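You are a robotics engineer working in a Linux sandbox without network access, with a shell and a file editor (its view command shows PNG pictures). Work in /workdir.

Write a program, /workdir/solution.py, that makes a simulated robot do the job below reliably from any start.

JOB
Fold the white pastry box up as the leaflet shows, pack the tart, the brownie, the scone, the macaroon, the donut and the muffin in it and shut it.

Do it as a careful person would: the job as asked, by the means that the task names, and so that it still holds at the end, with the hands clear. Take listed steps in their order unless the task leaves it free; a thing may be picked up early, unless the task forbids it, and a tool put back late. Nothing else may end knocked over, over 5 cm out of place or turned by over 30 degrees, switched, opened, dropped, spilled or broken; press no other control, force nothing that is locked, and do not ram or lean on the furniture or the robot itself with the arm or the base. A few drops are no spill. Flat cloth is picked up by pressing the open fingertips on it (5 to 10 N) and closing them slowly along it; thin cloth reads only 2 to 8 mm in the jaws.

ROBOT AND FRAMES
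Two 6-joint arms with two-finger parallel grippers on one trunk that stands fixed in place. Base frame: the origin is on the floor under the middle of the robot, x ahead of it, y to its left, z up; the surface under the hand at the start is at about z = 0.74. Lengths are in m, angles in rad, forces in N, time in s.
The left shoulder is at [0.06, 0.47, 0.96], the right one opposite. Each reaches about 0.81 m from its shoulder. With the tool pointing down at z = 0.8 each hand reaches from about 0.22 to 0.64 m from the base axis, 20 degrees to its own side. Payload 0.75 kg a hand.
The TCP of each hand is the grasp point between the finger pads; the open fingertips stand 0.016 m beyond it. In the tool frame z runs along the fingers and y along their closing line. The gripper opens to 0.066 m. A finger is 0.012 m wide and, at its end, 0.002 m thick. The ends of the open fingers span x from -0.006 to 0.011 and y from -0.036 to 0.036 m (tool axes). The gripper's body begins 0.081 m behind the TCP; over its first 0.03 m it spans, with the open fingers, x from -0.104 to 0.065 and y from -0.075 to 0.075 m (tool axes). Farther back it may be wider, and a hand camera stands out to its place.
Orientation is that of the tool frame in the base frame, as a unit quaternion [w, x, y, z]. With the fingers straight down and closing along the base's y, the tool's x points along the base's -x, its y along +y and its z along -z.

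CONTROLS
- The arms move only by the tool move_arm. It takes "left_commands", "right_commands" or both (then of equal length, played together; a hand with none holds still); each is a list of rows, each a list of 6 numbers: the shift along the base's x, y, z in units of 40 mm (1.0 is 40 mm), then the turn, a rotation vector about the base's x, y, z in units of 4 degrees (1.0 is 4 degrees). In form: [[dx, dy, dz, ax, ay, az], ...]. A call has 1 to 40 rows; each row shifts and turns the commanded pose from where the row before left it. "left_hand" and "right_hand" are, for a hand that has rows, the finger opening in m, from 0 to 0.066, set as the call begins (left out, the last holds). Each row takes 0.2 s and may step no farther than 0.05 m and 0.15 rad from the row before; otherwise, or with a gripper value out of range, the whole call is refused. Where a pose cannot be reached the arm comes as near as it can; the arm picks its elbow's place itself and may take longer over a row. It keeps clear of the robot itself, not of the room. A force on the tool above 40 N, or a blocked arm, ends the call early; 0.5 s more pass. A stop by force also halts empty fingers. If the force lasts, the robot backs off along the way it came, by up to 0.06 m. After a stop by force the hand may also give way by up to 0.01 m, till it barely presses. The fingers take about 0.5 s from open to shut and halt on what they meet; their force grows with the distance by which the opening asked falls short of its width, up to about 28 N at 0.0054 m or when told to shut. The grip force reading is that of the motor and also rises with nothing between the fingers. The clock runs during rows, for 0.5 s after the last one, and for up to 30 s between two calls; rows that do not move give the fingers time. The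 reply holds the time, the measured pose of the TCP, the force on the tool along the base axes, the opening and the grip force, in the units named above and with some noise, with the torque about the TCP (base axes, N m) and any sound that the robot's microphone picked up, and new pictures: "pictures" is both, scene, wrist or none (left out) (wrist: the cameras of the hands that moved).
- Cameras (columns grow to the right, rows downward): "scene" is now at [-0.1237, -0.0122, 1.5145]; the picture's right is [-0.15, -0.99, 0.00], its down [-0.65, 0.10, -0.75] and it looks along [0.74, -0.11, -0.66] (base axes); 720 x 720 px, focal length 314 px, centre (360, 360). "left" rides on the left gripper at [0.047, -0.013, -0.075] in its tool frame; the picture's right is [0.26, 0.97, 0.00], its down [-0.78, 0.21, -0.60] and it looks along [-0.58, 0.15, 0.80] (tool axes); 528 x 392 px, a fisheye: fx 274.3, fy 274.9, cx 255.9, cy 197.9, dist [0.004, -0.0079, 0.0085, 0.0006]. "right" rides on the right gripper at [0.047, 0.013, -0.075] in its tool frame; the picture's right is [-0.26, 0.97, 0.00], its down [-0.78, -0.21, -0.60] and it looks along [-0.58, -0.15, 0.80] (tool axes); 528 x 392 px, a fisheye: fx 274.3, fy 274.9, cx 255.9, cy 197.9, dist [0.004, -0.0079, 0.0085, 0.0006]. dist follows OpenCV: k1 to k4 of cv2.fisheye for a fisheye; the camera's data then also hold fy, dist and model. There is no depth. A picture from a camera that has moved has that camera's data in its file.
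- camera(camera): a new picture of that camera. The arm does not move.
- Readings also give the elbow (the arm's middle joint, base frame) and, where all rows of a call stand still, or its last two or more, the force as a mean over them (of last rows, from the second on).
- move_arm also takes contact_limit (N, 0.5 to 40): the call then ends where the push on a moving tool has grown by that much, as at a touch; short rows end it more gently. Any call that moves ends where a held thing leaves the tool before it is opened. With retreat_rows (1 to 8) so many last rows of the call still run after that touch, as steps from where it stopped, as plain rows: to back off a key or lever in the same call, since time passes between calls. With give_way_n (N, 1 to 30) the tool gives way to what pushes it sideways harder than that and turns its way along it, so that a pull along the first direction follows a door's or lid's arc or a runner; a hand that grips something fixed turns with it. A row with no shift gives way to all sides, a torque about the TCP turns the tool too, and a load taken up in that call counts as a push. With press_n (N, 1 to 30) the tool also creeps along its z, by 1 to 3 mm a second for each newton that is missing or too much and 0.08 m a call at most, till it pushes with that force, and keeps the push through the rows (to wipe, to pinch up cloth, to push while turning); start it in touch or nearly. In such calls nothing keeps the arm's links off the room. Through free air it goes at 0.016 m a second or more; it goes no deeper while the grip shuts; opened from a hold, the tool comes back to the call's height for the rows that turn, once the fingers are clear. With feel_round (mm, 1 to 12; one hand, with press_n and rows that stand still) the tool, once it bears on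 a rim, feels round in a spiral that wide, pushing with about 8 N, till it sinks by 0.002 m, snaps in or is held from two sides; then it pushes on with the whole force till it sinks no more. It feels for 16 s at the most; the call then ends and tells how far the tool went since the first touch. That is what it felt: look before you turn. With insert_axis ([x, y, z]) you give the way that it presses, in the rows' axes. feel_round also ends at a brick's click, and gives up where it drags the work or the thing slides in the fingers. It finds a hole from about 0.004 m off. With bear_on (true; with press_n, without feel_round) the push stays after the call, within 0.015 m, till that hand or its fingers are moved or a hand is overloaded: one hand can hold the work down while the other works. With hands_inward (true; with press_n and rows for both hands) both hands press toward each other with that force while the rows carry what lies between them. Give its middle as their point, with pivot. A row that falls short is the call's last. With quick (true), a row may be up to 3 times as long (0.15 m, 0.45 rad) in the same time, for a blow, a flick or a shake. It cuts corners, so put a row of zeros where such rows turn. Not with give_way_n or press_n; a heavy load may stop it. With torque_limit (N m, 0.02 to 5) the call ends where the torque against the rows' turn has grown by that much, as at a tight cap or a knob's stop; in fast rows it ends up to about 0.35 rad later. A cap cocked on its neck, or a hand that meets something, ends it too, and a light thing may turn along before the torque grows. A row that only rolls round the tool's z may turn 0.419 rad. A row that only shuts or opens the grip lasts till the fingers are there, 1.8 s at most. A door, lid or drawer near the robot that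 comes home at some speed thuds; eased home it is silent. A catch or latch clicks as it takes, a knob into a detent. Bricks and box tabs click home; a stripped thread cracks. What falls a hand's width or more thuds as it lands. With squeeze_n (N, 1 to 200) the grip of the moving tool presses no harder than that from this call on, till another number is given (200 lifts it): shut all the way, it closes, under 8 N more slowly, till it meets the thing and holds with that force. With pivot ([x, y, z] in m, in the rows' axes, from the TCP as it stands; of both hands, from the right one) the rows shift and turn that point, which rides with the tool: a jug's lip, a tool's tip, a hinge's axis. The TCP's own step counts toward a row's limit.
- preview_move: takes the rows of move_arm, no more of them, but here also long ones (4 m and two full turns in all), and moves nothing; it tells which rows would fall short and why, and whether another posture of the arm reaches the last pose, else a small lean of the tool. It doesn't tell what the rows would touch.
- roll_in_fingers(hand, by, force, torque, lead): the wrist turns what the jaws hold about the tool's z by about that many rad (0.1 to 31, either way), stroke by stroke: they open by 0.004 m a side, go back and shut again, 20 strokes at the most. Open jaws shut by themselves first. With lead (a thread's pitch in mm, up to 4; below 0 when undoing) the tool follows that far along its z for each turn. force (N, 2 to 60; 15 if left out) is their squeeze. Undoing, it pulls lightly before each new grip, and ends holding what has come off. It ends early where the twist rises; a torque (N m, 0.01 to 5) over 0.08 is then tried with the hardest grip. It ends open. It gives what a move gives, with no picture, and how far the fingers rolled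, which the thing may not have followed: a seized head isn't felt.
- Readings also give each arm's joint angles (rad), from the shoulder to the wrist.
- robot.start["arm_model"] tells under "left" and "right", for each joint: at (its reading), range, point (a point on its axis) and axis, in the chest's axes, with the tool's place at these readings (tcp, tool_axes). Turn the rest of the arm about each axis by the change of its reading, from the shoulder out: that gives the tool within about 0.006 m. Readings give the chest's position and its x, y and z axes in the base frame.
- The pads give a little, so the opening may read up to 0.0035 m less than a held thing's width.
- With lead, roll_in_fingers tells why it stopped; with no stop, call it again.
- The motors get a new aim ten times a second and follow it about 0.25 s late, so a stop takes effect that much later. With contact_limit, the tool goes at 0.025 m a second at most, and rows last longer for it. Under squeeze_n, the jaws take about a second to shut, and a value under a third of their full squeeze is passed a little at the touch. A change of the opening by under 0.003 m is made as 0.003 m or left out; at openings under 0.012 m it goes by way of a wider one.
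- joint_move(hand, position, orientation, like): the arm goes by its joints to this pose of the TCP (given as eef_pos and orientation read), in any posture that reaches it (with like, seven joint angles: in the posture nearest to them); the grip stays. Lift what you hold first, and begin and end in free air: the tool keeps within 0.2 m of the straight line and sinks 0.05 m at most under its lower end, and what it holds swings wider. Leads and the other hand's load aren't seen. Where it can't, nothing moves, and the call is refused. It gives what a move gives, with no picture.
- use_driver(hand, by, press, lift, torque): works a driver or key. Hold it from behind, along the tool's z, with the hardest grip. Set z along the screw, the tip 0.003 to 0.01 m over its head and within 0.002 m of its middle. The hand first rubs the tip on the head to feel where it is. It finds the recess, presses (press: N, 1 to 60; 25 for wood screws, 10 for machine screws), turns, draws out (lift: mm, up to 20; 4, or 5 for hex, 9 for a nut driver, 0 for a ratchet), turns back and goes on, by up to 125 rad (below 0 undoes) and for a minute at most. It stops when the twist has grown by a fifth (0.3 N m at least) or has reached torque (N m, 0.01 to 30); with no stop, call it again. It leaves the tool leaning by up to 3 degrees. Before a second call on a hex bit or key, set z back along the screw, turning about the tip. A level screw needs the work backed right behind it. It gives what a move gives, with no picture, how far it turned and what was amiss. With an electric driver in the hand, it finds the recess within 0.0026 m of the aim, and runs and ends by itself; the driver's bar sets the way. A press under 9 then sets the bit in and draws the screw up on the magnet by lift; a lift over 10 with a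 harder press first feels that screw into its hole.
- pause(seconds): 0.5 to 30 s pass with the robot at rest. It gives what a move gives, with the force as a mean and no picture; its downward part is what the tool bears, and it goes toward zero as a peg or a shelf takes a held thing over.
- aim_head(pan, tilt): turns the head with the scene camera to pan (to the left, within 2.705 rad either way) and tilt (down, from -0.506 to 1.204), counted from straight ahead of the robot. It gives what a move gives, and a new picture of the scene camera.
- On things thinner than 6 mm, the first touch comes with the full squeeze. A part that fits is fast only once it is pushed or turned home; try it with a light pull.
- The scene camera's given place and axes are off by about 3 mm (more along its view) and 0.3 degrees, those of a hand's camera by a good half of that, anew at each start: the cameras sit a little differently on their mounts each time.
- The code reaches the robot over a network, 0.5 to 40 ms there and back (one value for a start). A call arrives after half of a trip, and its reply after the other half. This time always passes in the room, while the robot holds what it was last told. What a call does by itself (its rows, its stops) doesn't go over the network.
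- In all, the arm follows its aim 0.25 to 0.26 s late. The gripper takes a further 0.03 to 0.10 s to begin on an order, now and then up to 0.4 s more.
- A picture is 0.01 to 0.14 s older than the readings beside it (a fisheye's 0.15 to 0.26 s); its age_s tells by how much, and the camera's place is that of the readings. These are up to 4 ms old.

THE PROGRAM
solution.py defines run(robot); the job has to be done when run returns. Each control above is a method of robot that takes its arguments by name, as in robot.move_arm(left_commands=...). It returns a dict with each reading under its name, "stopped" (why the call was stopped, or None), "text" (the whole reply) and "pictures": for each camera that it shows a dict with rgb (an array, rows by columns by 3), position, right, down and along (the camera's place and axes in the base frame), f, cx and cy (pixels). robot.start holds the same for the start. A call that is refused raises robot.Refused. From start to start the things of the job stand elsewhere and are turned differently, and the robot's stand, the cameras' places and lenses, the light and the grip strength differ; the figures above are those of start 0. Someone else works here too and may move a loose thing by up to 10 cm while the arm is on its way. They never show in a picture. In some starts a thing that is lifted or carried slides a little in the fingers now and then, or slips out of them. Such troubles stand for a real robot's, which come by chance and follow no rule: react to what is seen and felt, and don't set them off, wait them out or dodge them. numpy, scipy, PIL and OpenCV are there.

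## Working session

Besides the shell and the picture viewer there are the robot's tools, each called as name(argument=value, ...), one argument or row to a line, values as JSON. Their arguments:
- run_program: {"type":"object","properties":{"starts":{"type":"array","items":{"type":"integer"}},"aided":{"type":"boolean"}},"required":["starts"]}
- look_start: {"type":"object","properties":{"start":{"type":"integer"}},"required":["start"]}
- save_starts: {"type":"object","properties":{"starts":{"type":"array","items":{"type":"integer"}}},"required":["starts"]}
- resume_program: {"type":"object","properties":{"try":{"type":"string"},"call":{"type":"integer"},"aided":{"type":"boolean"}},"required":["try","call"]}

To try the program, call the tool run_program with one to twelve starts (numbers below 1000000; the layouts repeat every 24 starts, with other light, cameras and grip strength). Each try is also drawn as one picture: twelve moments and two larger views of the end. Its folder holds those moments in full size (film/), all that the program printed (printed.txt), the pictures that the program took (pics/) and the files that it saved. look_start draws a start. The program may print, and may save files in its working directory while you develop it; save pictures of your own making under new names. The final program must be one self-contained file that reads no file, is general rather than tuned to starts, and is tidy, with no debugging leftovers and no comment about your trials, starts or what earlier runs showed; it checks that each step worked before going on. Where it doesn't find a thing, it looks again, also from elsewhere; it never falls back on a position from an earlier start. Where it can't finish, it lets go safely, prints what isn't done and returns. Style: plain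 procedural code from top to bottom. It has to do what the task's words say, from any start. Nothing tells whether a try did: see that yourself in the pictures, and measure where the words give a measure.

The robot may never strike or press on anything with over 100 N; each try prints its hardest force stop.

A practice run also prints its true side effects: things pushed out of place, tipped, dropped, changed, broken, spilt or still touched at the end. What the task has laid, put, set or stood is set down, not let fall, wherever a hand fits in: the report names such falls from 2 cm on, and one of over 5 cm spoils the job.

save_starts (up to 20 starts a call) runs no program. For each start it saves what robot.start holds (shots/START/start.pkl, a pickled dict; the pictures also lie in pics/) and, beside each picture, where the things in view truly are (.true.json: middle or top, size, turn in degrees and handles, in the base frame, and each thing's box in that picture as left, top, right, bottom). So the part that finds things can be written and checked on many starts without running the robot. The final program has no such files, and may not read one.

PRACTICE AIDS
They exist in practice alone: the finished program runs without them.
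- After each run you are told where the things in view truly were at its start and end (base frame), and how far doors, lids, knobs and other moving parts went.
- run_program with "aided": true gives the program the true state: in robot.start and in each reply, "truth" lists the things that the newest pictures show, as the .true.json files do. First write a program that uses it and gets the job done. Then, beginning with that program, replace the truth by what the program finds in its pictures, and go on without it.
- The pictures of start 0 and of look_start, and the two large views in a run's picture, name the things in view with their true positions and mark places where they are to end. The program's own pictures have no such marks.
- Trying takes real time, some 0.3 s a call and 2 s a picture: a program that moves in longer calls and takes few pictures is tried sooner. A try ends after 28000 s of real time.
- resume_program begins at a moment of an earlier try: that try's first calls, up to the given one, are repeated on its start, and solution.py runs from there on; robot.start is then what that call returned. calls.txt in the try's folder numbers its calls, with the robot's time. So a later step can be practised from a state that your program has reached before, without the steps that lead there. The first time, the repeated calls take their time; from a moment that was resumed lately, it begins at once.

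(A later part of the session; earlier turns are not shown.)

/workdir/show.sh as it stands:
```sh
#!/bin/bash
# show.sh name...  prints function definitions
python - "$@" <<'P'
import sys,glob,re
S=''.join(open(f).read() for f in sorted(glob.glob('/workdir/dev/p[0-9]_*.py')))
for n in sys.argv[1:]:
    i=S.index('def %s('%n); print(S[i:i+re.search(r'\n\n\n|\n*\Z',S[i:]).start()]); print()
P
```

run_program(
  starts=[1000,1001,1034,1040,1047,1055],
)

```text
start 1000: the program ran to its end; ended at 147 s after 97 calls; force stops 4, the hardest at 40 N; side effects: none; picture: runs/119_start1000/film.png
truly, at the start (base frame, m): white pastry box middle [0.429, 0.152, 0.741], turned -30.0 degrees; tart middle [0.343, -0.139, 0.751], turned -52.0 degrees; white pastry box inside top [0.429, 0.153, 0.742], turned -30.0 degrees; brownie middle [0.416, -0.041, 0.753], turned -40.0 degrees; scone middle [0.603, -0.246, 0.753], turned -92.0 degrees; macaroon middle [0.383, -0.275, 0.754], turned 81.0 degrees; donut middle [0.525, -0.055, 0.75], turned -163.0 degrees; muffin middle [0.513, -0.145, 0.755], turned 41.0 degrees; white pastry box front wall middle [0.364, 0.039, 0.741], turned to -0.0 degrees (shut 90.0, open 0.0); white pastry box left front ear middle [0.253, 0.101, 0.741], turned to -0.0 degrees (shut 90.0, open 0.0); white pastry box wall top middle [0.35, 0.014, 0.741], turned to 0.0 degrees (shut 90.0, open 0.0); white pastry box inner wall middle [0.336, -0.01, 0.741], turned to 0.0 degrees (shut 90.0, open 0.0); white pastry box left side middle [0.319, 0.215, 0.741], turned to -0.0 degrees (shut 90.0, open 0.0); white pastry box right front ear middle [0.473, -0.025, 0.741], turned to -0.0 degrees (shut 90.0, open 0.0); white pastry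 box right side middle [0.539, 0.089, 0.741], turned to 0.0 degrees (shut 90.0, open 0.0); white pastry box back wall middle [0.494, 0.265, 0.741], turned to -0.0 degrees (shut 90.0, open 0.0)
truly, at the end (base frame, m): white pastry box middle [0.442, 0.204, 0.741], turned -31.0 degrees; tart middle [0.343, -0.139, 0.751], turned -52.0 degrees; white pastry box inside top [0.443, 0.205, 0.742], turned -31.0 degrees; brownie middle [0.457, -0.242, 0.751], turned -60.0 degrees; scone middle [0.603, -0.246, 0.753], turned -92.0 degrees; macaroon middle [0.383, -0.275, 0.754], turned 81.0 degrees; donut middle [0.525, -0.055, 0.75], turned -163.0 degrees; muffin middle [0.513, -0.145, 0.755], turned 41.0 degrees; white pastry box left back ear middle [0.399, 0.38, 0.741], turned to 0.1 degrees (shut 90.0, open 0.0); white pastry box left side middle [0.333, 0.269, 0.741], turned to 0.1 degrees (shut 90.0, open 0.0); white pastry box left lid wing middle [0.473, 0.49, 0.741], turned to 0.0 degrees (shut 90.0, open 0.0); white pastry box back wall middle [0.509, 0.317, 0.741], turned to -0.0 degrees (shut 90.0, open 0.0); white pastry box left front ear middle [0.266, 0.155, 0.741], turned to 0.0 degrees (shut 90.0, open 0.0); white pastry box lid middle [0.573, 0.426, 0.741], turned to 0.0 degrees (shut 90.0, open 0.0)
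truly, parts that move: white pastry box front wall turns from 90 (shut) to 0 (open) degrees: -0 at the start, -0 to -0 on the way, 0 at the end; white pastry box left front ear turns from 90 (shut) to 0 (open) degrees: -0 at the start, -0 to -0 on the way, 0 at the end; white pastry box wall top turns from 90 (shut) to 0 (open) degrees: 0 at the start, 0 to 0 on the way, 0 at the end; white pastry box inner wall turns from 90 (shut) to 0 (open) degrees: 0 at the start, 0 to 0 on the way, 0 at the end; white pastry box left side turns from 90 (shut) to 0 (open) degrees: -0 at the start, -0 to 0.1 on the way, 0.1 at the end; white pastry box right front ear turns from 90 (shut) to 0 (open) degrees: -0 at the start, -0 to -0 on the way, 0 at the end; white pastry box right side turns from 90 (shut) to 0 (open) degrees: 0 at the start, 0 to 0.1 on the way, 0.1 at the end; white pastry box back wall turns from 90 (shut) to 0 (open) degrees: -0 at the start, -0 to -0 on the way, -0 at the end
folding up a side wall: stopped in row 2 (left hand): the force on the tool passed its limit at 40 N (the readings are from after the stop); the commanded pose is now the measured one
folding up a side wall: stopped in row 1 (left hand): the force on the tool passed its limit at 40 N (the readings are from after the stop); the commanded pose is now the measured one
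folding up a side wall: stopped in row 2 (left hand): the force on the tool passed its limit at 40 N (the readings are from after the stop); the commanded pose is now the measured one
folding up a side wall: stopped in row 2 (left hand): the force on the tool passed its limit at 40 N (the readings are from after the stop); the commanded pose is now the measured one
Not done: folding up a side wall, and all that follows it.

start 1001: the program ran to its end; ended at 1299 s after 606 calls; force stops 0; side effects: none; picture: runs/119_start1001/film.png
truly, at the start (base frame, m): white pastry box middle [0.455, 0.141, 0.741], turned -6.0 degrees; tart middle [0.391, -0.256, 0.751], turned -3.0 degrees; white pastry box inside top [0.455, 0.142, 0.742], turned -6.0 degrees; brownie middle [0.478, -0.201, 0.751], turned -30.0 degrees; scone middle [0.339, -0.128, 0.753], turned -109.0 degrees; macaroon middle [0.626, -0.21, 0.754], turned 151.0 degrees; donut middle [0.517, -0.118, 0.75], turned 28.0 degrees; muffin middle [0.422, -0.117, 0.755], turned 146.0 degrees; white pastry box left front ear middle [0.316, 0.023, 0.741], turned to -0.0 degrees (shut 90.0, open 0.0); white pastry box left side middle [0.328, 0.154, 0.741], turned to 0.0 degrees (shut 90.0, open 0.0); white pastry box front wall middle [0.442, 0.011, 0.741], turned to -0.0 degrees (shut 90.0, open 0.0); white pastry box wall top middle [0.439, -0.017, 0.741], turned to -0.0 degrees (shut 90.0, open 0.0); white pastry box inner wall middle [0.436, -0.045, 0.741], turned to -0.0 degrees (shut 90.0, open 0.0); white pastry box left back ear middle [0.342, 0.283, 0.741], turned to 0.0 degrees (shut 90.0, open 0.0); white pastry box right front ear middle [0.568, -0.002, 0.741], turned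 to -0.0 degrees (shut 90.0, open 0.0); white pastry box back wall middle [0.468, 0.271, 0.741], turned to -0.0 degrees (shut 90.0, open 0.0)
truly, at the end (base frame, m): white pastry box middle [0.384, 0.016, 0.741], turned 3.0 degrees; tart middle [0.423, 0.026, 0.753], turned 100.0 degrees; white pastry box inside top [0.384, 0.017, 0.742], turned 3.0 degrees; brownie middle [0.338, 0.016, 0.753], turned -177.0 degrees; scone middle [0.337, 0.079, 0.755], turned -113.0 degrees; macaroon middle [0.341, -0.037, 0.756], turned -140.0 degrees; donut middle [0.42, 0.092, 0.752], turned 26.0 degrees; white pastry box left back ear middle [0.306, 0.111, 0.767], turned to 96.7 degrees (shut 90.0, open 0.0); white pastry box back wall middle [0.379, 0.121, 0.767], turned to 88.8 degrees (shut 90.0, open 0.0); white pastry box left front ear middle [0.318, -0.09, 0.767], turned to 89.6 degrees (shut 90.0, open 0.0); white pastry box wall top middle [0.389, -0.087, 0.793], turned to 89.9 degrees (shut 90.0, open 0.0); white pastry box front wall middle [0.389, -0.089, 0.767], turned to 89.5 degrees (shut 90.0, open 0.0); white pastry box inner wall middle [0.389, -0.084, 0.767], turned to 89.3 degrees (shut 90.0, open 0.0); white pastry box right back ear middle [0.452, 0.121, 0.767], turned to 91.7 degrees (shut 90.0, open 0.0)
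truly, parts that move: white pastry box left front ear turns from 90 (shut) to 0 (open) degrees: -0 at the start, -81.9 to 152.4 on the way, 89.6 at the end; white pastry box left side turns from 90 (shut) to 0 (open) degrees: 0 at the start, 0 to 167.8 on the way, 90.3 at the end; white pastry box front wall turns from 90 (shut) to 0 (open) degrees: -0 at the start, -4.9 to 90.5 on the way, 89.5 at the end; white pastry box wall top turns from 90 (shut) to 0 (open) degrees: -0 at the start, -0.4 to 102.7 on the way, 89.9 at the end; white pastry box inner wall turns from 90 (shut) to 0 (open) degrees: -0 at the start, -0.1 to 103.8 on the way, 89.3 at the end; white pastry box left back ear turns from 90 (shut) to 0 (open) degrees: 0 at the start, -81.9 to 172 on the way, 96.7 at the end; white pastry box right front ear turns from 90 (shut) to 0 (open) degrees: -0 at the start, -81.9 to 150.8 on the way, 89.6 at the end; white pastry box back wall turns from 90 (shut) to 0 (open) degrees: -0 at the start, -1.1 to 90.5 on the way, 88.8 at the end
packing the pastries: the pastry is not where it was
The box is folded, packed and shut.

start 1034: the program ran to its end; ended at 1673 s after 778 calls; force stops 0; side effects: none; picture: runs/119_start1034/film.png
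truly, at the start (base frame, m): white pastry box middle [0.336, 0.24, 0.741], turned 37.0 degrees; tart middle [0.441, -0.132, 0.751], turned -94.0 degrees; white pastry box inside top [0.335, 0.241, 0.742], turned 37.0 degrees; brownie middle [0.544, -0.086, 0.751], turned -77.0 degrees; scone middle [0.387, -0.049, 0.753], turned 138.0 degrees; macaroon middle [0.527, -0.202, 0.754], turned 169.0 degrees; donut middle [0.477, 0.006, 0.75], turned 126.0 degrees; muffin middle [0.611, 0.139, 0.755], turned -132.0 degrees; white pastry box left side middle [0.235, 0.163, 0.741], turned to 0.0 degrees (shut 90.0, open 0.0); white pastry box left front ear middle [0.315, 0.058, 0.741], turned to -0.0 degrees (shut 90.0, open 0.0); white pastry box front wall middle [0.415, 0.136, 0.741], turned to -0.0 degrees (shut 90.0, open 0.0); white pastry box wall top middle [0.433, 0.113, 0.741], turned to -0.0 degrees (shut 90.0, open 0.0); white pastry box left back ear middle [0.157, 0.266, 0.741], turned to 0.0 degrees (shut 90.0, open 0.0); white pastry box inner wall middle [0.45, 0.091, 0.741], turned to -0.0 degrees (shut 90.0, open 0.0); white pastry box back wall middle [0.257, 0.344, 0.741], turned to -0.0 degrees (shut 90.0, open 0.0); white pastry box right side middle [0.437, 0.317, 0.741], turned to 0.0 degrees (shut 90.0, open 0.0)
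truly, at the end (base frame, m): white pastry box inside top [0.444, -0.044, 0.742], turned 12.0 degrees; brownie middle [0.389, 0.013, 0.753], turned 13.0 degrees; muffin middle [0.399, -0.044, 0.757], turned -105.0 degrees; leaflet middle [0.518, 0.429, 0.873], turned -55.0 degrees; white pastry box wall top middle [0.466, -0.145, 0.793], turned to 88.2 degrees (shut 90.0, open 0.0); white pastry box front wall middle [0.467, -0.147, 0.767], turned to 89.5 degrees (shut 90.0, open 0.0); white pastry box inner wall middle [0.466, -0.142, 0.768], turned to 91.0 degrees (shut 90.0, open 0.0); white pastry box lid flap middle [0.465, -0.139, 0.765], turned to 87.6 degrees (shut 90.0, open 0.0)
truly, parts that move: white pastry box left side turns from 90 (shut) to 0 (open) degrees: 0 at the start, 0 to 165.5 on the way, 90.5 at the end; white pastry box left front ear turns from 90 (shut) to 0 (open) degrees: -0 at the start, -71.7 to 152.1 on the way, 89.6 at the end; white pastry box front wall turns from 90 (shut) to 0 (open) degrees: -0 at the start, -3.9 to 90.6 on the way, 89.5 at the end; white pastry box wall top turns from 90 (shut) to 0 (open) degrees: -0 at the start, -0.5 to 102.7 on the way, 88.2 at the end; white pastry box left back ear turns from 90 (shut) to 0 (open) degrees: 0 at the start, -72.7 to 172 on the way, 96.2 at the end; white pastry box inner wall turns from 90 (shut) to 0 (open) degrees: -0 at the start, -0.4 to 106.1 on the way, 91 at the end; white pastry box back wall turns from 90 (shut) to 0 (open) degrees: -0 at the start, -4.7 to 90.6 on the way, 89.2 at the end; white pastry box right side turns from 90 (shut) to 0 (open) degrees: 0 at the start, 0 to 168.1 on the way, 89.5 at the end
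The box is folded, packed and shut.

start 1040: the program ran to its end; ended at 1988 s after 881 calls; force stops 0; side effects: none; picture: runs/119_start1040/film.png
truly, at the start (base frame, m): white pastry box middle [0.292, 0.146, 0.741], turned 32.0 degrees; tart middle [0.456, -0.108, 0.751], turned 23.0 degrees; white pastry box inside top [0.292, 0.147, 0.742], turned 32.0 degrees; brownie middle [0.565, -0.022, 0.751], turned 77.0 degrees; scone middle [0.344, -0.062, 0.755], turned 59.0 degrees; macaroon middle [0.602, -0.099, 0.754], turned -116.0 degrees; donut middle [0.552, -0.203, 0.75], turned 63.0 degrees; muffin middle [0.611, 0.093, 0.755], turned 144.0 degrees; white pastry box right side middle [0.401, 0.212, 0.741], turned to -0.0 degrees (shut 90.0, open 0.0); white pastry box front wall middle [0.361, 0.034, 0.741], turned to -0.0 degrees (shut 90.0, open 0.0); white pastry box wall top middle [0.376, 0.01, 0.741], turned to -0.0 degrees (shut 90.0, open 0.0); white pastry box right front ear middle [0.469, 0.1, 0.741], turned to -0.0 degrees (shut 90.0, open 0.0); white pastry box left side middle [0.184, 0.079, 0.741], turned to 0.0 degrees (shut 90.0, open 0.0); white pastry box back wall middle [0.224, 0.257, 0.741], turned to -0.0 degrees (shut 90.0, open 0.0); white pastry box inner wall middle [0.39, -0.014, 0.741], turned to -0.0 degrees (shut 90.0, open 0.0); white pastry box right back ear middle [0.332, 0.323, 0.741], turned to 0.0 degrees (shut 90.0, open 0.0)
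truly, at the end (base frame, m): white pastry box middle [0.404, -0.018, 0.741], turned 2.0 degrees; white pastry box inside top [0.404, -0.017, 0.742], turned 2.0 degrees; leaflet middle [0.537, 0.479, 0.873], turned -46.0 degrees; white pastry box wall top middle [0.408, -0.12, 0.793], turned to 88.1 degrees (shut 90.0, open 0.0); white pastry box front wall middle [0.408, -0.123, 0.767], turned to 89.5 degrees (shut 90.0, open 0.0); white pastry box inner wall middle [0.408, -0.117, 0.768], turned to 91.1 degrees (shut 90.0, open 0.0); white pastry box lid flap middle [0.408, -0.115, 0.765], turned to 87.7 degrees (shut 90.0, open 0.0); white pastry box left back ear middle [0.327, 0.079, 0.767], turned to 94.5 degrees (shut 90.0, open 0.0); white pastry box back wall middle [0.4, 0.087, 0.767], turned to 89.3 degrees (shut 90.0, open 0.0)
truly, parts that move: white pastry box right side turns from 90 (shut) to 0 (open) degrees: -0 at the start, -0 to 167.8 on the way, 89.5 at the end; white pastry box front wall turns from 90 (shut) to 0 (open) degrees: -0 at the start, -8.4 to 90.6 on the way, 89.5 at the end; white pastry box wall top turns from 90 (shut) to 0 (open) degrees: -0 at the start, -0.4 to 101.8 on the way, 88.1 at the end; white pastry box right front ear turns from 90 (shut) to 0 (open) degrees: -0 at the start, -81.8 to 151.7 on the way, 89.6 at the end; white pastry box left side turns from 90 (shut) to 0 (open) degrees: 0 at the start, 0 to 166.8 on the way, 90.3 at the end; white pastry box back wall turns from 90 (shut) to 0 (open) degrees: -0 at the start, -1 to 90.6 on the way, 89.3 at the end; white pastry box inner wall turns from 90 (shut) to 0 (open) degrees: -0 at the start, -0.5 to 105.5 on the way, 91.1 at the end; white pastry box right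 back ear turns from 90 (shut) to 0 (open) degrees: 0 at the start, -81.9 to 172 on the way, 97.4 at the end
folding up the other side wall: the side wall stays on the table
The box is folded, packed and shut.

start 1047: the program ran to its end; ended at 1472 s after 645 calls; force stops 0; side effects: none; picture: runs/119_start1047/film.png
truly, at the start (base frame, m): white pastry box middle [0.287, 0.179, 0.741], turned 38.0 degrees; tart middle [0.351, -0.129, 0.751], turned 85.0 degrees; white pastry box inside top [0.287, 0.18, 0.742], turned 38.0 degrees; brownie middle [0.585, -0.055, 0.751], turned 158.0 degrees; scone middle [0.5, -0.107, 0.753], turned -108.0 degrees; macaroon middle [0.578, 0.156, 0.754], turned 32.0 degrees; donut middle [0.546, 0.032, 0.75], turned -107.0 degrees; muffin middle [0.627, -0.18, 0.755], turned -139.0 degrees; white pastry box front wall middle [0.368, 0.076, 0.741], turned to -0.0 degrees (shut 90.0, open 0.0); white pastry box left front ear middle [0.268, -0.002, 0.741], turned to -0.0 degrees (shut 90.0, open 0.0); white pastry box wall top middle [0.385, 0.054, 0.741], turned to -0.0 degrees (shut 90.0, open 0.0); white pastry box right side middle [0.387, 0.258, 0.741], turned to 0.0 degrees (shut 90.0, open 0.0); white pastry box inner wall middle [0.403, 0.032, 0.741], turned to -0.0 degrees (shut 90.0, open 0.0); white pastry box left side middle [0.187, 0.101, 0.741], turned to 0.0 degrees (shut 90.0, open 0.0); white pastry box right front ear middle [0.468, 0.154, 0.741], turned to -0.0 degrees (shut 90.0, open 0.0); white pastry box back wall middle [0.207, 0.282, 0.741], turned to -0.0 degrees (shut 90.0, open 0.0)
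truly, at the end (base frame, m): white pastry box middle [0.411, -0.018, 0.741], turned 3.0 degrees; tart middle [0.445, 0.045, 0.753], turned -129.0 degrees; white pastry box inside top [0.411, -0.017, 0.742], turned 3.0 degrees; brownie middle [0.64, -0.049, 0.751], turned -144.0 degrees; scone middle [0.362, 0.047, 0.755], turned -12.0 degrees; macaroon middle [0.365, -0.021, 0.756], turned -104.0 degrees; donut middle [0.453, -0.074, 0.752], turned -35.0 degrees; muffin middle [0.368, -0.076, 0.757], turned 95.0 degrees; white pastry box lid flap middle [0.394, 0.277, 0.92], turned to 67.8 degrees (shut 90.0, open 0.0); white pastry box left lid wing middle [0.305, 0.192, 0.852], turned to 99.3 degrees (shut 90.0, open 0.0); leaflet middle [0.513, 0.488, 0.873], turned -52.0 degrees; white pastry box lid middle [0.398, 0.208, 0.834], turned to 9.7 degrees (shut 90.0, open 0.0); white pastry box right lid wing middle [0.492, 0.202, 0.852], turned to 100.1 degrees (shut 90.0, open 0.0); white pastry box wall top middle [0.416, -0.12, 0.793], turned to 88.2 degrees (shut 90.0, open 0.0); white pastry box front wall middle [0.416, -0.123, 0.767], turned to 89.5 degrees (shut 90.0, open 0.0); white pastry box inner wall middle [0.416, -0.117, 0.768], turned to 91.0 degrees (shut 90.0, open 0.0)
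truly, parts that move: white pastry box front wall turns from 90 (shut) to 0 (open) degrees: -0 at the start, -6.8 to 90.6 on the way, 89.5 at the end; white pastry box left front ear turns from 90 (shut) to 0 (open) degrees: -0 at the start, -80.7 to 152.3 on the way, 89.6 at the end; white pastry box wall top turns from 90 (shut) to 0 (open) degrees: -0 at the start, -0.4 to 102.5 on the way, 88.2 at the end; white pastry box right side turns from 90 (shut) to 0 (open) degrees: 0 at the start, 0 to 167.2 on the way, 89.2 at the end; white pastry box inner wall turns from 90 (shut) to 0 (open) degrees: -0 at the start, -0.3 to 105.7 on the way, 91 at the end; white pastry box left side turns from 90 (shut) to 0 (open) degrees: 0 at the start, 0 to 167.3 on the way, 90.3 at the end; white pastry box right front ear turns from 90 (shut) to 0 (open) degrees: -0 at the start, -81 to 151.9 on the way, 89.6 at the end; white pastry box back wall turns from 90 (shut) to 0 (open) degrees: -0 at the start, -5.6 to 31.7 on the way, 31 at the end
packing the pastries: no hand can take a pastry to the box
packing the pastries: no hand can carry the pastry
packing the pastries: no hand can take a pastry to the box
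packing the pastries: no hand can carry the pastry
Not done: packing the pastries, and all that follows it.

start 1055: the program ran to its end; ended at 1697 s after 763 calls; force stops 0; side effects: none; picture: runs/119_start1055/film.png
truly, at the start (base frame, m): white pastry box middle [0.297, 0.2, 0.741], turned 73.0 degrees; tart middle [0.651, -0.207, 0.751], turned 154.0 degrees; white pastry box inside top [0.296, 0.201, 0.742], turned 73.0 degrees; brownie middle [0.547, -0.079, 0.751], turned 153.0 degrees; scone middle [0.601, 0.059, 0.753], turned 48.0 degrees; macaroon middle [0.468, -0.039, 0.754], turned 149.0 degrees; donut middle [0.679, 0.144, 0.75], turned 94.0 degrees; muffin middle [0.517, 0.035, 0.755], turned 171.0 degrees; white pastry box front wall middle [0.423, 0.163, 0.741], turned to -0.0 degrees (shut 90.0, open 0.0); white pastry box right side middle [0.334, 0.322, 0.741], turned to 0.0 degrees (shut 90.0, open 0.0); white pastry box wall top middle [0.45, 0.155, 0.741], turned to -0.0 degrees (shut 90.0, open 0.0); white pastry box right front ear middle [0.46, 0.285, 0.741], turned to -0.0 degrees (shut 90.0, open 0.0); white pastry box inner wall middle [0.477, 0.147, 0.741], turned to -0.0 degrees (shut 90.0, open 0.0); white pastry box left side middle [0.261, 0.079, 0.741], turned to 0.0 degrees (shut 90.0, open 0.0); white pastry box left front ear middle [0.387, 0.042, 0.741], turned to -0.0 degrees (shut 90.0, open 0.0); white pastry box back wall middle [0.172, 0.238, 0.741], turned to -0.0 degrees (shut 90.0, open 0.0)
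truly, at the end (base frame, m): white pastry box inside top [0.445, -0.037, 0.742], turned 9.0 degrees; scone middle [0.404, -0.042, 0.755], turned 105.0 degrees; donut middle [0.392, 0.023, 0.752], turned 86.0 degrees; leaflet middle [0.499, 0.473, 0.873], turned -54.0 degrees; white pastry box wall top middle [0.461, -0.14, 0.793], turned to 87.8 degrees (shut 90.0, open 0.0); white pastry box front wall middle [0.461, -0.142, 0.767], turned to 89.5 degrees (shut 90.0, open 0.0); white pastry box inner wall middle [0.461, -0.137, 0.768], turned to 91.4 degrees (shut 90.0, open 0.0); white pastry box lid flap middle [0.46, -0.134, 0.765], turned to 86.5 degrees (shut 90.0, open 0.0)
truly, parts that move: white pastry box front wall turns from 90 (shut) to 0 (open) degrees: -0 at the start, -4.5 to 90.6 on the way, 89.5 at the end; white pastry box right side turns from 90 (shut) to 0 (open) degrees: 0 at the start, 0 to 165.4 on the way, 90.2 at the end; white pastry box wall top turns from 90 (shut) to 0 (open) degrees: -0 at the start, -0 to 102.6 on the way, 87.8 at the end; white pastry box right front ear turns from 90 (shut) to 0 (open) degrees: -0 at the start, -72 to 151.9 on the way, 89.6 at the end; white pastry box inner wall turns from 90 (shut) to 0 (open) degrees: -0 at the start, -0.5 to 105.9 on the way, 91.4 at the end; white pastry box left side turns from 90 (shut) to 0 (open) degrees: 0 at the start, 0 to 166.4 on the way, 90.4 at the end; white pastry box left front ear turns from 90 (shut) to 0 (open) degrees: -0 at the start, -78.4 to 152.5 on the way, 89.6 at the end; white pastry box back wall turns from 90 (shut) to 0 (open) degrees: -0 at the start, -4.2 to 90.5 on the way, 88.3 at the end
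folding up the other side wall: the side wall does not stand
The box is folded, packed and shut.
```

```bash
cd /workdir; cat o1.txt | cut -c1-520; cat runs/119_start1000/calls.txt | sed -n '60,97p' | tr '\n' ';'; ls runs/119_start1000 runs/119_start1000/pics | tr '\n' ' '
```

```text
2 (42s) <a side: doR(61,-22) muL(48,-5) [356,200,37] <other side: scR(28,0) muR(61,-14) [382,122,28] <fold_side side+: [391,123,48] [395,116,33] <fold_ear back ear-: [420,140,43] <fold_ear front ear-: [385,141,33] <fold_ear front ear+: [328,162,48] <squeeze_ear back ear-: [405,120,33] <front: [378,115,27] <lid: taR(55,-26) brR(61,-2) [454,-22,23] <raise_back : [442,-2,18] <packing: scR(46,-18) [393,-3,8] scR brR maR muR taR doR <shut_lid : [444,-36,13] DONE
   STRAIN carry_pastry/carry_pastry 117
2:1 (147s) <a side: muL(57,2) [301,206,38] <fold_side side+: [303,202,39] [301,203,41] <other side: scR(60,-22) doR(61,-13) muR(54,-27) [404,156,37] 109s <fold_side side-: [430,161,38] !! folding up the other side wall: the side wall stays on the table [428,156,39] <fold_ear front ear-: [354,121,22] <fold_ear front ear+: [331,96,48] <squeeze_ear back ear-: [406,119,33] <front: [329,102,17] <lid: taR(59,-2) brR(43,-16) [416,3,17] <raise_back : [392,25,13] <packing: taR(50,-11) [355,38,3] taR brR maR doR scR muR DONE
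   
2:2 (41s) <a side: doR(61,-22) muL(48,-5) [356,204,37] <fold_side side-: [353,199,38] [357,198,37] <other side: scR(28,-1) muR(61,-14) [380,122,28] <fold_ear back ear-: [418,140,43] <fold_ear front ear-: [379,142,33] <fold_ear front ear+: [326,159,48] <squeeze_ear back ear-: [403,122,33] <front: [380,121,28] <lid: taR(55,-27) brR(59,-4) [430,-22,18] <raise_back : [427,80,22] <packing: brR(43,-16) brR(27,8) [441,-41,8] scR maR muR brR doR taR DONE
   
8 (170s) <a side: scR(47,-20) muL(55,5) [304,142,31] <fold_side side+: [292,121,30] <other side: taR(64,-20) brR(56,-26) muR(54,-13) [407,117,28] 96s <fold_ear front ear-: [370,99,19] <fold_ear front ear+: [329,79,48] <squeeze_ear back ear-: [394,81,19] <front: [366,41,9] <lid: maR(64,-11) [420,19,14] <raise_back : muR(26,2) [464,-21,18] <packing: [415,-20,-2] muL scR doR maR taR brR DONE
   
8:2 (158s) <a side: scR(48,-21) muL(55,5) [308,144,31] <fold_side side+: [305,118,35] !! folding up a side wall: the side wall stays on the table [303,94,34] [306,80,34] <other side: taR(44,-15) brR(63,-20) muR(57,-27) [406,120,28] 95s <fold_ear front ear+: [328,82,48] <squeeze_ear back ear-: [406,99,28] <lid: taR(26,2) [430,-38,13] <packing: [418,-21,-2] taL scR maR doR brR muR DONE
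   STRAIN carry_pastry/carry_pastry 149
23:1 (163s) <a side: scL(37,-7) doL(29,-1) <other side: maR(46,-18) muR(53,-24) scR(55,-16) brR(62,-9) doR(59,-25) [403,116,28] 137s <fold_side side-: [420,121,33] [441,138,38] <fold_ear front ear-: [367,117,23] <fold_ear front ear+: [331,80,49] <squeeze_ear back ear-: [405,101,28] <lid: [433,-44,13] <packing: [428,-18,8] maR scR brR muR doR taR DONE
   
23:2 (157s) <a side: scL(37,-7) doL(29,-0) <other side: maR(45,-18) muR(53,-24) scR(52,-16) brR(59,-11) doR(64,-4) [403,117,27] 133s <fold_ear front ear+: [331,78,48] <squeeze_ear back ear-: [402,97,28] <front: [353,53,13] <lid: [428,-43,13] <packing: [392,1,7] maR scR brR muR taR doR(47,-15) doR <shut_lid : [453,-45,8] DONE
   STRAIN carry_pastry/carry_pastry 137
15:1 (105s) <a side: maL(46,-5) [331,179,37] <other side: maR(48,-20) doR(54,-27) [404,144,28] 71s <fold_side side-: [420,158,33] [409,138,28] <fold_ear front ear-: [380,118,23] <fold_ear front ear+: [333,101,47] <squeeze_ear back ear-: [391,123,23] <front: [354,135,23] <lid: taR(54,-18) scR(64,-11) [419,-24,8] <packing: [391,-3,7] brR maR taR scR muR doR DONE
   STRAIN carry_pastry/carry_pastry 140
15:3 (103s) <a side: maL(46,-5) [330,175,38] <other side: maR(48,-20) doR(55,-27) [405,138,28] 76s <fold_side side-: [415,132,33] <fold_ear front ear-: [338,116,13] <fold_ear front ear+: [329,145,48] <squeeze_ear back ear-: [394,120,23] <front: [294,121,3] <lid: taR(55,-17) scR(63,-11) [416,-23,8] <packing: [393,1,8] brR maR taR scR muR doR DONE
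   STRAIN carry_pastry/carry_pastry 141
2:3 (99s) <a side: scR(62,-22) doR(61,-14) muL(54,0) [303,122,38] <fold_side side+: [305,97,38] <other side: muR(55,-27) [379,143,32] 60s <fold_side side-: [402,156,37] <fold_ear front ear-: [356,120,23] <fold_ear front ear+: [327,100,48] <squeeze_ear back ear-: [407,119,32] <front: [330,97,17] <lid: taR(57,-0) brR(61,-7) [420,-20,18] <raise_back : [392,3,13] <packing: taR(44,-16) taR brR maR doR muR scR <shut_lid : [445,-35,13] DONE
   
8:3 (130s) <a side: scR(48,-20) muL(54,4) [302,140,31] <fold_side side+: [292,122,31] [292,124,30] <other side: taR(43,-13) brR(63,-20) muR(56,-27) [402,141,28] 103s <fold_ear front ear+: [327,102,48] <squeeze_ear back ear-: [406,121,28] <front: [305,93,3] <lid: taR(57,-2) [415,-20,8] <packing: [353,42,3] taR scR maR doR brR muR DONE
   
23:3 (183s) <a side: scL(38,-7) doL(31,-2) <other side: maR(46,-18) muR(52,-25) scR(57,-18) brR(61,-11) doR(63,-5) [400,123,29] 152s <fold_side side-: [433,139,33] [415,98,28] <fold_ear front ear-: [367,103,18] <fold_ear front ear+: [327,97,47] <squeeze_ear back ear-: [402,101,28] <front: [344,60,8] <lid: [431,-42,12] <packing: [392,-2,8] maR brR scR muR taR doR(44,-16) doR DONE
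   STRAIN carry_pastry/carry_pastry 122
60 107.2 s move_arm;61 108.5 s move_arm;62 109.5 s move_arm;63 110.6 s move_arm;64 112.0 s move_arm;65 112.9 s move_arm;66 113.7 s move_arm;67 115.2 s move_arm;68 116.0 s move_arm;69 116.0 s camera;70 116.9 s move_arm;71 117.6 s joint_move;72 119.2 s move_arm;73 119.2 s camera;74 120.4 s move_arm;75 121.8 s move_arm;76 122.7 s move_arm;77 123.9 s move_arm;78 125.2 s move_arm;79 126.1 s move_arm;80 127.7 s move_arm;81 128.4 s move_arm;82 128.5 s camera;83 129.4 s move_arm;84 130.1 s joint_move;85 131.7 s move_arm;86 131.7 s camera;87 132.9 s move_arm;88 134.3 s move_arm;89 135.3 s move_arm;90 136.5 s move_arm;91 137.8 s move_arm;92 138.7 s move_arm;93 140.3 s move_arm;94 141.0 s move_arm;95 141.8 s move_arm;96 142.5 s joint_move;97 146.7 s move_arm;runs/119_start1000: calls.txt film film.png pics printed.txt solution.py  runs/119_start1000/pics: 000_left.json 000_left.png 000_right.json 000_right.png 000_scene.json 000_scene.png 004_scene.json 004_scene.png 005_left.json 005_left.png 006_scene.json 006_scene.png 007_left.json 007_left.png 008_scene.json 008_scene.png 009_left.json 009_left.png 011_scene.json 011_scene.png 012_left.json 012_left.png 013_scene.json 013_scene.png 015_right.json 015_right.png 017_scene.json 017_scene.png 018_right.json 018_right.png 019_scene.json 019_scene.png 020_right.json 020_right.png 022_scene.json 022_scene.png 024_scene.json 024_scene.png 025_scene.json 025_scene.png 026_right.json 026_right.png 038_right.json 038_right.png 041_scene.json 041_scene.png 053_scene.json 053_scene.png 054_left.json 054_left.png 055_scene.json 055_scene.png 065_scene.json 065_scene.png 068_left.json 068_left.png 069_scene.json 069_scene.png 080_scene.json 080_scene.png 083_left.json 083_left.png 084_scene.json 084_scene.png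 094_scene.json 094_scene.png 097_left.json 097_left.png 098_scene.json 098_scene.png 
```

View /workdir/runs/119_start1000/film.png

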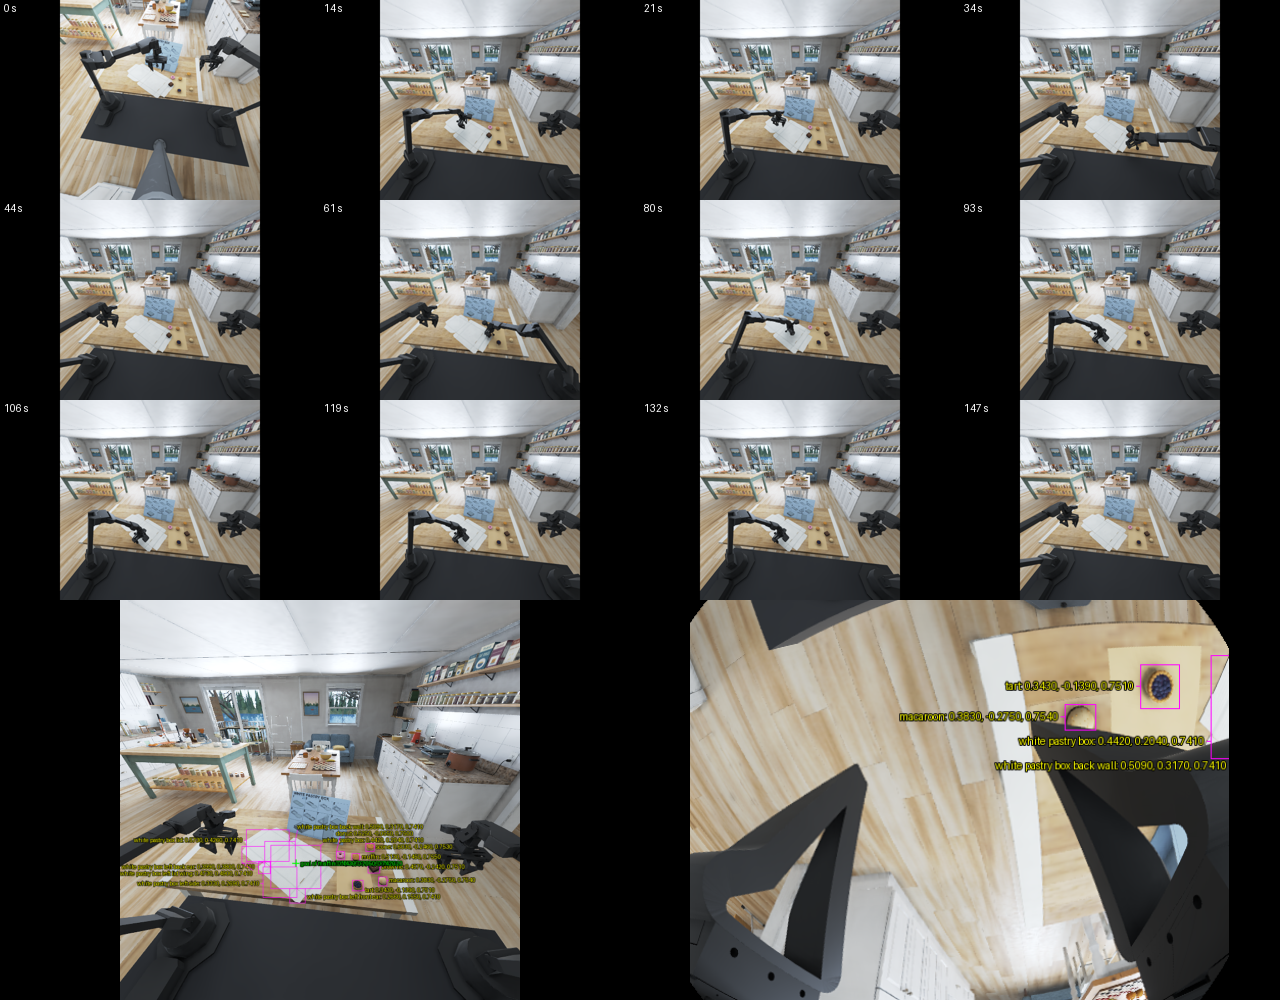

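```bash
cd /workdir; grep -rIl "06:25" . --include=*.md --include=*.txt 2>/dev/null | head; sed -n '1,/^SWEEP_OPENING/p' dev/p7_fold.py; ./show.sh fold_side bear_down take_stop
```

```text
# ---------------------------------------------------------------- working at a crease
# A spot is a place on a crease with a way to stand over it: the jaws close across the crease, `finger`
# is the outer one, and the tool leans along the crease. Depths run inward from the crease, heights up
# from the table; a tilt leans the hand's body inward.

def crease_spot(name, offset, finger, lean):
    _, crease, reach, _ = PANELS[name]
    inward = -box_way(*reach)
    along = np.cross(inward, UP)
    tool = turn(inward, lean) @ tool_axes(np.arctan2(along[1], along[0]) + (np.pi if finger > 0 else 0))
    return {'at': box_point(*crease) + offset * along, 'inward': inward, 'along': along, 'tool': tool, 'finger': finger}


def inner_tip(spot, opening):
    """The inner fingertip in the tool frame; the outer one for an opening below zero."""
    return lowest_corner(spot['tool'], -spot['finger'] * opening / 2)


def inner_pose(spot, depth, height, tilt, opening):
    tool = turn(-spot['along'], tilt) @ spot['tool']
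    return tip_pose(spot['at'] + depth * spot['inward'] + height * UP, tool, inner_tip(spot, opening))


def outer_pose(spot, depth, height, tilt, opening):
    return inner_pose(spot, depth, height, tilt, -opening)


def tip_heights(hand, spot):
    """Heights of the inner and the outer fingertip over the table."""
    return np.array([tip_now(hand, inner_tip(spot, s * jaws(hand)[0]))[2] - TABLE for s in (1, -1)])


def tip_depth(hand, spot):
    return (tip_now(hand, inner_tip(spot, jaws(hand)[0])) - spot['at']) @ spot['inward']


def pin(hand, spot, depth, height, tilt, opening, force, share=1.0, shove=0.0, degrees=4.0, **options):
    """Press with the inner fingertip, which bears `share` of the force; the outer one bears the rest.
    The hand also shoves inward with so many newtons."""
    push = pressing(1.0, inner_tip(spot, (2 * share - 1) * opening), shove * spot['inward'] - force * UP)
    move({hand: [inner_pose(spot, depth, height, tilt, opening)]}, push={hand: push}, step=0.004, degrees=degrees, **options)


def check_jaws(hand, what, low=0.0004, high=0.003):
    if not low <= jaws(hand)[0] <= high:
        raise Mishap(f'{what} is not in the jaws')


def grasp_card(hand, pose, what, *limits):
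    move({hand: [pose]}, step=0.01)
    set_jaws(hand, 0.0, rows=4)
    check_jaws(hand, what, *limits)


def spring_back(degrees):
    """The angle a crease keeps after it was bent this far."""
    return max(0.0, 0.55 * (degrees - 12))


# ---------------------------------------------------------------- the side walls

SIDES = ('side+', 'side-')
SWEEP_OPENING = 0.03
def fold_side(name):
    if crease_angle(name) < 7.5:
        lift_side(name)
    *option, tilt = hold_for(sweep_need(name), FRONT_HOLDS)
    spot, start = crease_spot(name, *option), crease_angle(name)
    tcp, tool = sweep_pose(spot, start, 0.0, tilt)
    approach('left', (tcp - 0.01 * spot['inward'] + 0.012 * UP, tool), SWEEP_OPENING)
    flat = sweep_over(crease_spot(name, *option), tilt, start)
    ears = family(name)[1:]
    outcomes = [dict(zip([name] + ears, angles)) for angles in ((90, -41, -41), (45, 0, 0), (25, 0, 0), (start / 2, 0, 0))]
    if judge('left', outcomes) != 0 or not flat:
        raise Mishap('the side wall does not stand')

def bear_down(hand, pose, push):
    """Press and stay; the push is eased where its reading comes near the robot's limit."""
    for share in (0.7, 1.0):
        move({hand: [pose]}, push={hand: np.r_[share * push[:3], push[3:]]}, step=0.003, wait=1)
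        if np.linalg.norm(state['reply'][hand + '_ft_force']) + 0.3 * np.linalg.norm(push[:3]) > 34:
            break

def take_stop(moved):
    """Two stops do no harm: card that leaves the jaws, and too high a reading on a hand that only holds the box down.
    That hand then presses again, more lightly. Any other stop is a mishap."""
    before, why = {hand: dict(state['arm'][hand]) for hand in HANDS}, state['reply']['stopped']
    holders = [hand for hand in HANDS if hand not in moved and is_pressing(hand)]
    overloaded = any(f'({hand} hand)' in why and np.linalg.norm(before[hand]['push'][:3]) > 13 for hand in holders)
    for hand in HANDS:
        forget_aim(hand)
    if not (overloaded or 'left the tool' in why) or any(before[hand]['holds'] == 'pastry' for hand in HANDS):
        raise Mishap(why)
    for hand in holders:
        bear_down(hand, before[hand]['goal'], before[hand]['push'] * np.repeat([0.8 if overloaded else 1.0, 1.0], 3))
```

```bash
cd /workdir && ./show.sh move; cat runs/119_start1000/calls.txt | sed -n '48,60p' | tr '\n' ';'
```

```text
def move(paths, grip=None, push=None, step=0.022, degrees=5.0, touching=(), wait=0, look=False, **options):
    """Take the hands in `paths` through their poses. `push` holds what hands press with, `touching`
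    names others that may bear on something."""
    push = {hand: (push or {}).get(hand, np.zeros(6)) for hand in paths}
    poses = {hand: fill_in(state['arm'][hand]['goal'], path, step, degrees) for hand, path in paths.items()}
    count = max(len(p) for p in poses.values()) + wait + (1 if look else 0)
    poses = {hand: p + p[-1:] * (count - len(p)) for hand, p in poses.items()}
    plans = {hand: plan_rows(hand, p, push[hand]) for hand, p in poses.items()}
    for hand, opening in (grip or {}).items():
        options[hand + '_hand'] = state['arm'][hand]['opening'] = opening
    for first in range(0, count, 40):
        last = min(first + 40, count)
        rows = {hand + '_commands': [entry[0] for entry in plan[first:last]] for hand, plan in plans.items()}
        reply = take_reply(state['robot'].move_arm(pictures='wrist' if look and last == count else 'none', **rows, **options))
        for hand, plan in plans.items():
            arm = state['arm'][hand]
            arm['aim'], arm['goal'], arm['push'] = plan[last - 1][3], poses[hand][last - 1], push[hand]
            arm['doubt'][:, 0, 0] += 0.0007 ** 2 + 0.003 ** 2 * min(1.0, np.abs(plan[last - 1][1] - plan[first][1])[:3].sum())
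        state['moved'] = reply
        if reply['stopped']:
            take_stop(paths)
            rest = {hand: p[min(range(first, last), key=lambda k: distance_to(hand, p[k])):] for hand, p in poses.items()}
            return move(rest, None, push, step, degrees, touching, 0, look, **options)
        if 'out of reach' in reply['text']:
            touching = HANDS
            for hand in paths:
                state['arm'][hand]['exact'] = False
                if distance_to(hand, state['arm'][hand]['goal']) > 0.025:
                    forget_aim(hand)
                    state['wariness'] += 0.15
                    raise Mishap('a pose was out of reach')
    for hand, plan in plans.items():
        if hand not in touching and not push[hand][:3].any():
            learn_friction(hand, *plan[-1][1:3])

48 95.8 s move_arm;49 96.8 s move_arm;50 98.0 s move_arm;51 99.3 s move_arm;52 100.2 s move_arm;53 101.8 s move_arm;54 102.5 s move_arm;55 102.5 s camera;56 103.4 s move_arm;57 104.2 s joint_move;58 105.7 s move_arm;59 105.8 s camera;60 107.2 s move_arm;
```

```bash
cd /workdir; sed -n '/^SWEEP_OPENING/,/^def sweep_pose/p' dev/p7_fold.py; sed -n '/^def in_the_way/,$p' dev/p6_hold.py
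```

```text
SWEEP_OPENING = 0.03
PINCHES = ((7.5, 0), (7.5, 0), (9.5, -2), (6, 2), (11, 0), (4.5, -2), (8, 2))


def twisted_spot(name, option, degrees):
    spot = crease_spot(name, *option)
    return dict(spot, tool=turn(UP, degrees) @ spot['tool'])


def lift_need(name):
    return need('left', product(np.arange(-0.08, 0.081, 0.02), (1, -1), (0, 6, -6, 12, -12)),
                lambda *option: [inner_pose(crease_spot(name, *option), 0.008, 0.0, tilt, OPEN) for tilt in (-4, 12, 28)],
                lambda offset, finger, lean: (offset / 0.2) ** 2 + (lean / 12) ** 2)


def land(spot):
    """Touch the card with the inner fingertip and the table with the outer one, and slide that one up against the
    wall's edge. Returns the heights at which the inner and the outer one touched."""
    move({'left': [inner_pose(spot, 0.008, 0.009, 2, OPEN)]}, step=0.006)
    pin('left', spot, 0.008, 0.0, 2, OPEN, 10, wait=1)
    inner = tip_heights('left', spot)[0]
    move({'left': [inner_pose(spot, 0.008, 0.011, -4.5, OPEN)]}, step=0.004, touching=('left',))
    pin('left', spot, 0.008, 0.004, -4.5, OPEN, 8, share=0, wait=1)
    outer, aim = tip_heights('left', spot)[1], OPEN - WALL + 0.003
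    for shove in np.arange(2.5, 13, 1.2):
        pin('left', spot, aim, 0.004, -4.5, OPEN, 8, share=0, shove=shove, wait=1)
        if tip_depth('left', spot) > aim - 0.001:
            break
    return np.array([inner, outer])


def pinch_up(spot, touch, squeeze):
    """Pin the floor with the inner fingertip, squeeze the wall's edge with the outer one and slowly tilt the hand.
    Returns the angle at which the wall is held at the end, 0 if it has slipped off."""
    tilt, depth = -np.degrees((touch[0] - touch[1]) / OPEN) - 0.2, tip_depth('left', spot)
    for _ in range(3):
        pin('left', spot, depth, touch[0], tilt, OPEN, 24, share=0.55, shove=2, degrees=1, wait=1)
        error = np.diff(tip_heights('left', spot) - touch)[0]
        if -0.0006 < error < 0.0002:
            break
        tilt -= np.degrees(error / OPEN)
    shift_aim('left', np.outer([1, 1, 0, 0, 0], 0.001 * spot['inward']), squeeze_n=squeeze, left_hand=WALL - 0.004)
    depth = tip_depth('left', spot)
    pin('left', spot, depth + 0.001, touch[0], tilt, jaws('left')[0], 26, share=0.8, shove=2, wait=1)
    for tilt, pace in ((0.5, 0.5), (9, 0.7), (27, 2.0)):
        pin('left', spot, depth + 0.001, touch[0], tilt, jaws('left')[0], 25, shove=2, degrees=pace)
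    opening, force = jaws('left')
    reached = np.degrees(np.arcsin(np.clip((tip_heights('left', spot)[1] - touch[1]) / WALL, 0, 1)))
    pin('left', spot, depth, touch[0], tilt, opening, 14, grip={'left': min(opening + 0.003, OPEN)}, wait=1)
    move({'left': [inner_pose(spot, depth, 0.008, tilt, opening)]}, touching=('left',), step=0.004)
    move({'left': [inner_pose(spot, 0.008, 0.018, 0, OPEN)]}, grip={'left': OPEN}, squeeze_n=200, look=True)
    return reached if force > 1.5 and opening > WALL - 0.002 else 0.0


def lift_side(name):
    """Pinch a side wall off the table till a fingertip fits under its edge. Each pinch sets the crease a little;
    the squeeze and the twist of the jaws vary, since the card's edge slips from too light and from too hard a grip."""
    rest('right')
    for number, (squeeze, twist) in enumerate(PINCHES):
        option = settle(lift_need(name))
        pose = inner_pose(twisted_spot(name, option, twist), 0.008, 0.018, 0, OPEN)
        if not number or distance_to('left', pose) > 0.035:
            approach('left', pose, OPEN)
        spot, before = twisted_spot(name, option, twist), crease_angle(name)
        felt = pinch_up(spot, land(spot), squeeze)
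        set_creases({name: max(before, spring_back(felt))}, 0.05)
        look_close('left')
        if crease_angle(name) > (10 if number < 3 else 7.5):
            return
    raise Mishap('the side wall stays on the table')


def sweep_pose(spot, angle, bite, tilt):
def in_the_way(needs, path, places):
    """At which places a pastry would hinder the box on this path, or the hands at its end."""
    box, balls = path[-1], []
    for wanted in needs:
        best = weigh(wanted, box, limit=0.88)[0]
        balls.append(option_balls(wanted, box, best))
        if 'holder' in wanted:
            balls.append(option_balls(wanted['holder'], box, weigh_holder(wanted, box, 0.88)[0][best]))
    return swept_places(path[None], places, 0.008)[0] | (gaps_to_each(joined(*balls), pastry_balls(places)) < 0.014)


def lies_far(places):
    """Which places only the left hand can reach. The raised lid would later bar its way there."""
    return np.linalg.norm(np.reshape(places, (-1, 3))[:, :2] - SHOULDER['right'][:2], axis=1) > 0.72


def make_room(needs, lifts_lid=False):
    """Slide the box to where the hands can meet these needs; pastries in the way or far off are set aside first."""
    let_go()
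    find_pastries()
    stuck = np.zeros(len(state['loose']), bool)
    for _ in range(16):
        _, path, blocked = best_place(needs, lifts_lid, stuck)
        misplaced = blocked | lies_far(places_of(state['loose']))
        if not (misplaced & ~stuck).any():
            break
        spots = free_spots()
        hindering = in_the_way(needs, path, spots) | lies_far(spots)
        if set_aside([state['loose'][k] for k in np.flatnonzero(misplaced)], spots, hindering, (0.38, -0.26)):
            find_pastries()
            stuck = np.zeros(len(state['loose']), bool)
        else:
            stuck |= misplaced
    if blocked.any():
        raise Mishap('pastries stay in the way')
    move_box(path[-1])


def insist(wanted):
    option = choose(wanted)
    if option is None:
        raise Mishap('the hands cannot reach the work')
    return option


def settle(*needs, lifts_lid=False):
    """The best option for the first need; room is made first if one of the needs cannot be met as things lie."""
    if any(choose(wanted) is None for wanted in needs) or box_clearance(state['x'][BOX], lifts_lid) < -0.008:
        make_room(needs, lifts_lid)
    return insist(needs[0])
```

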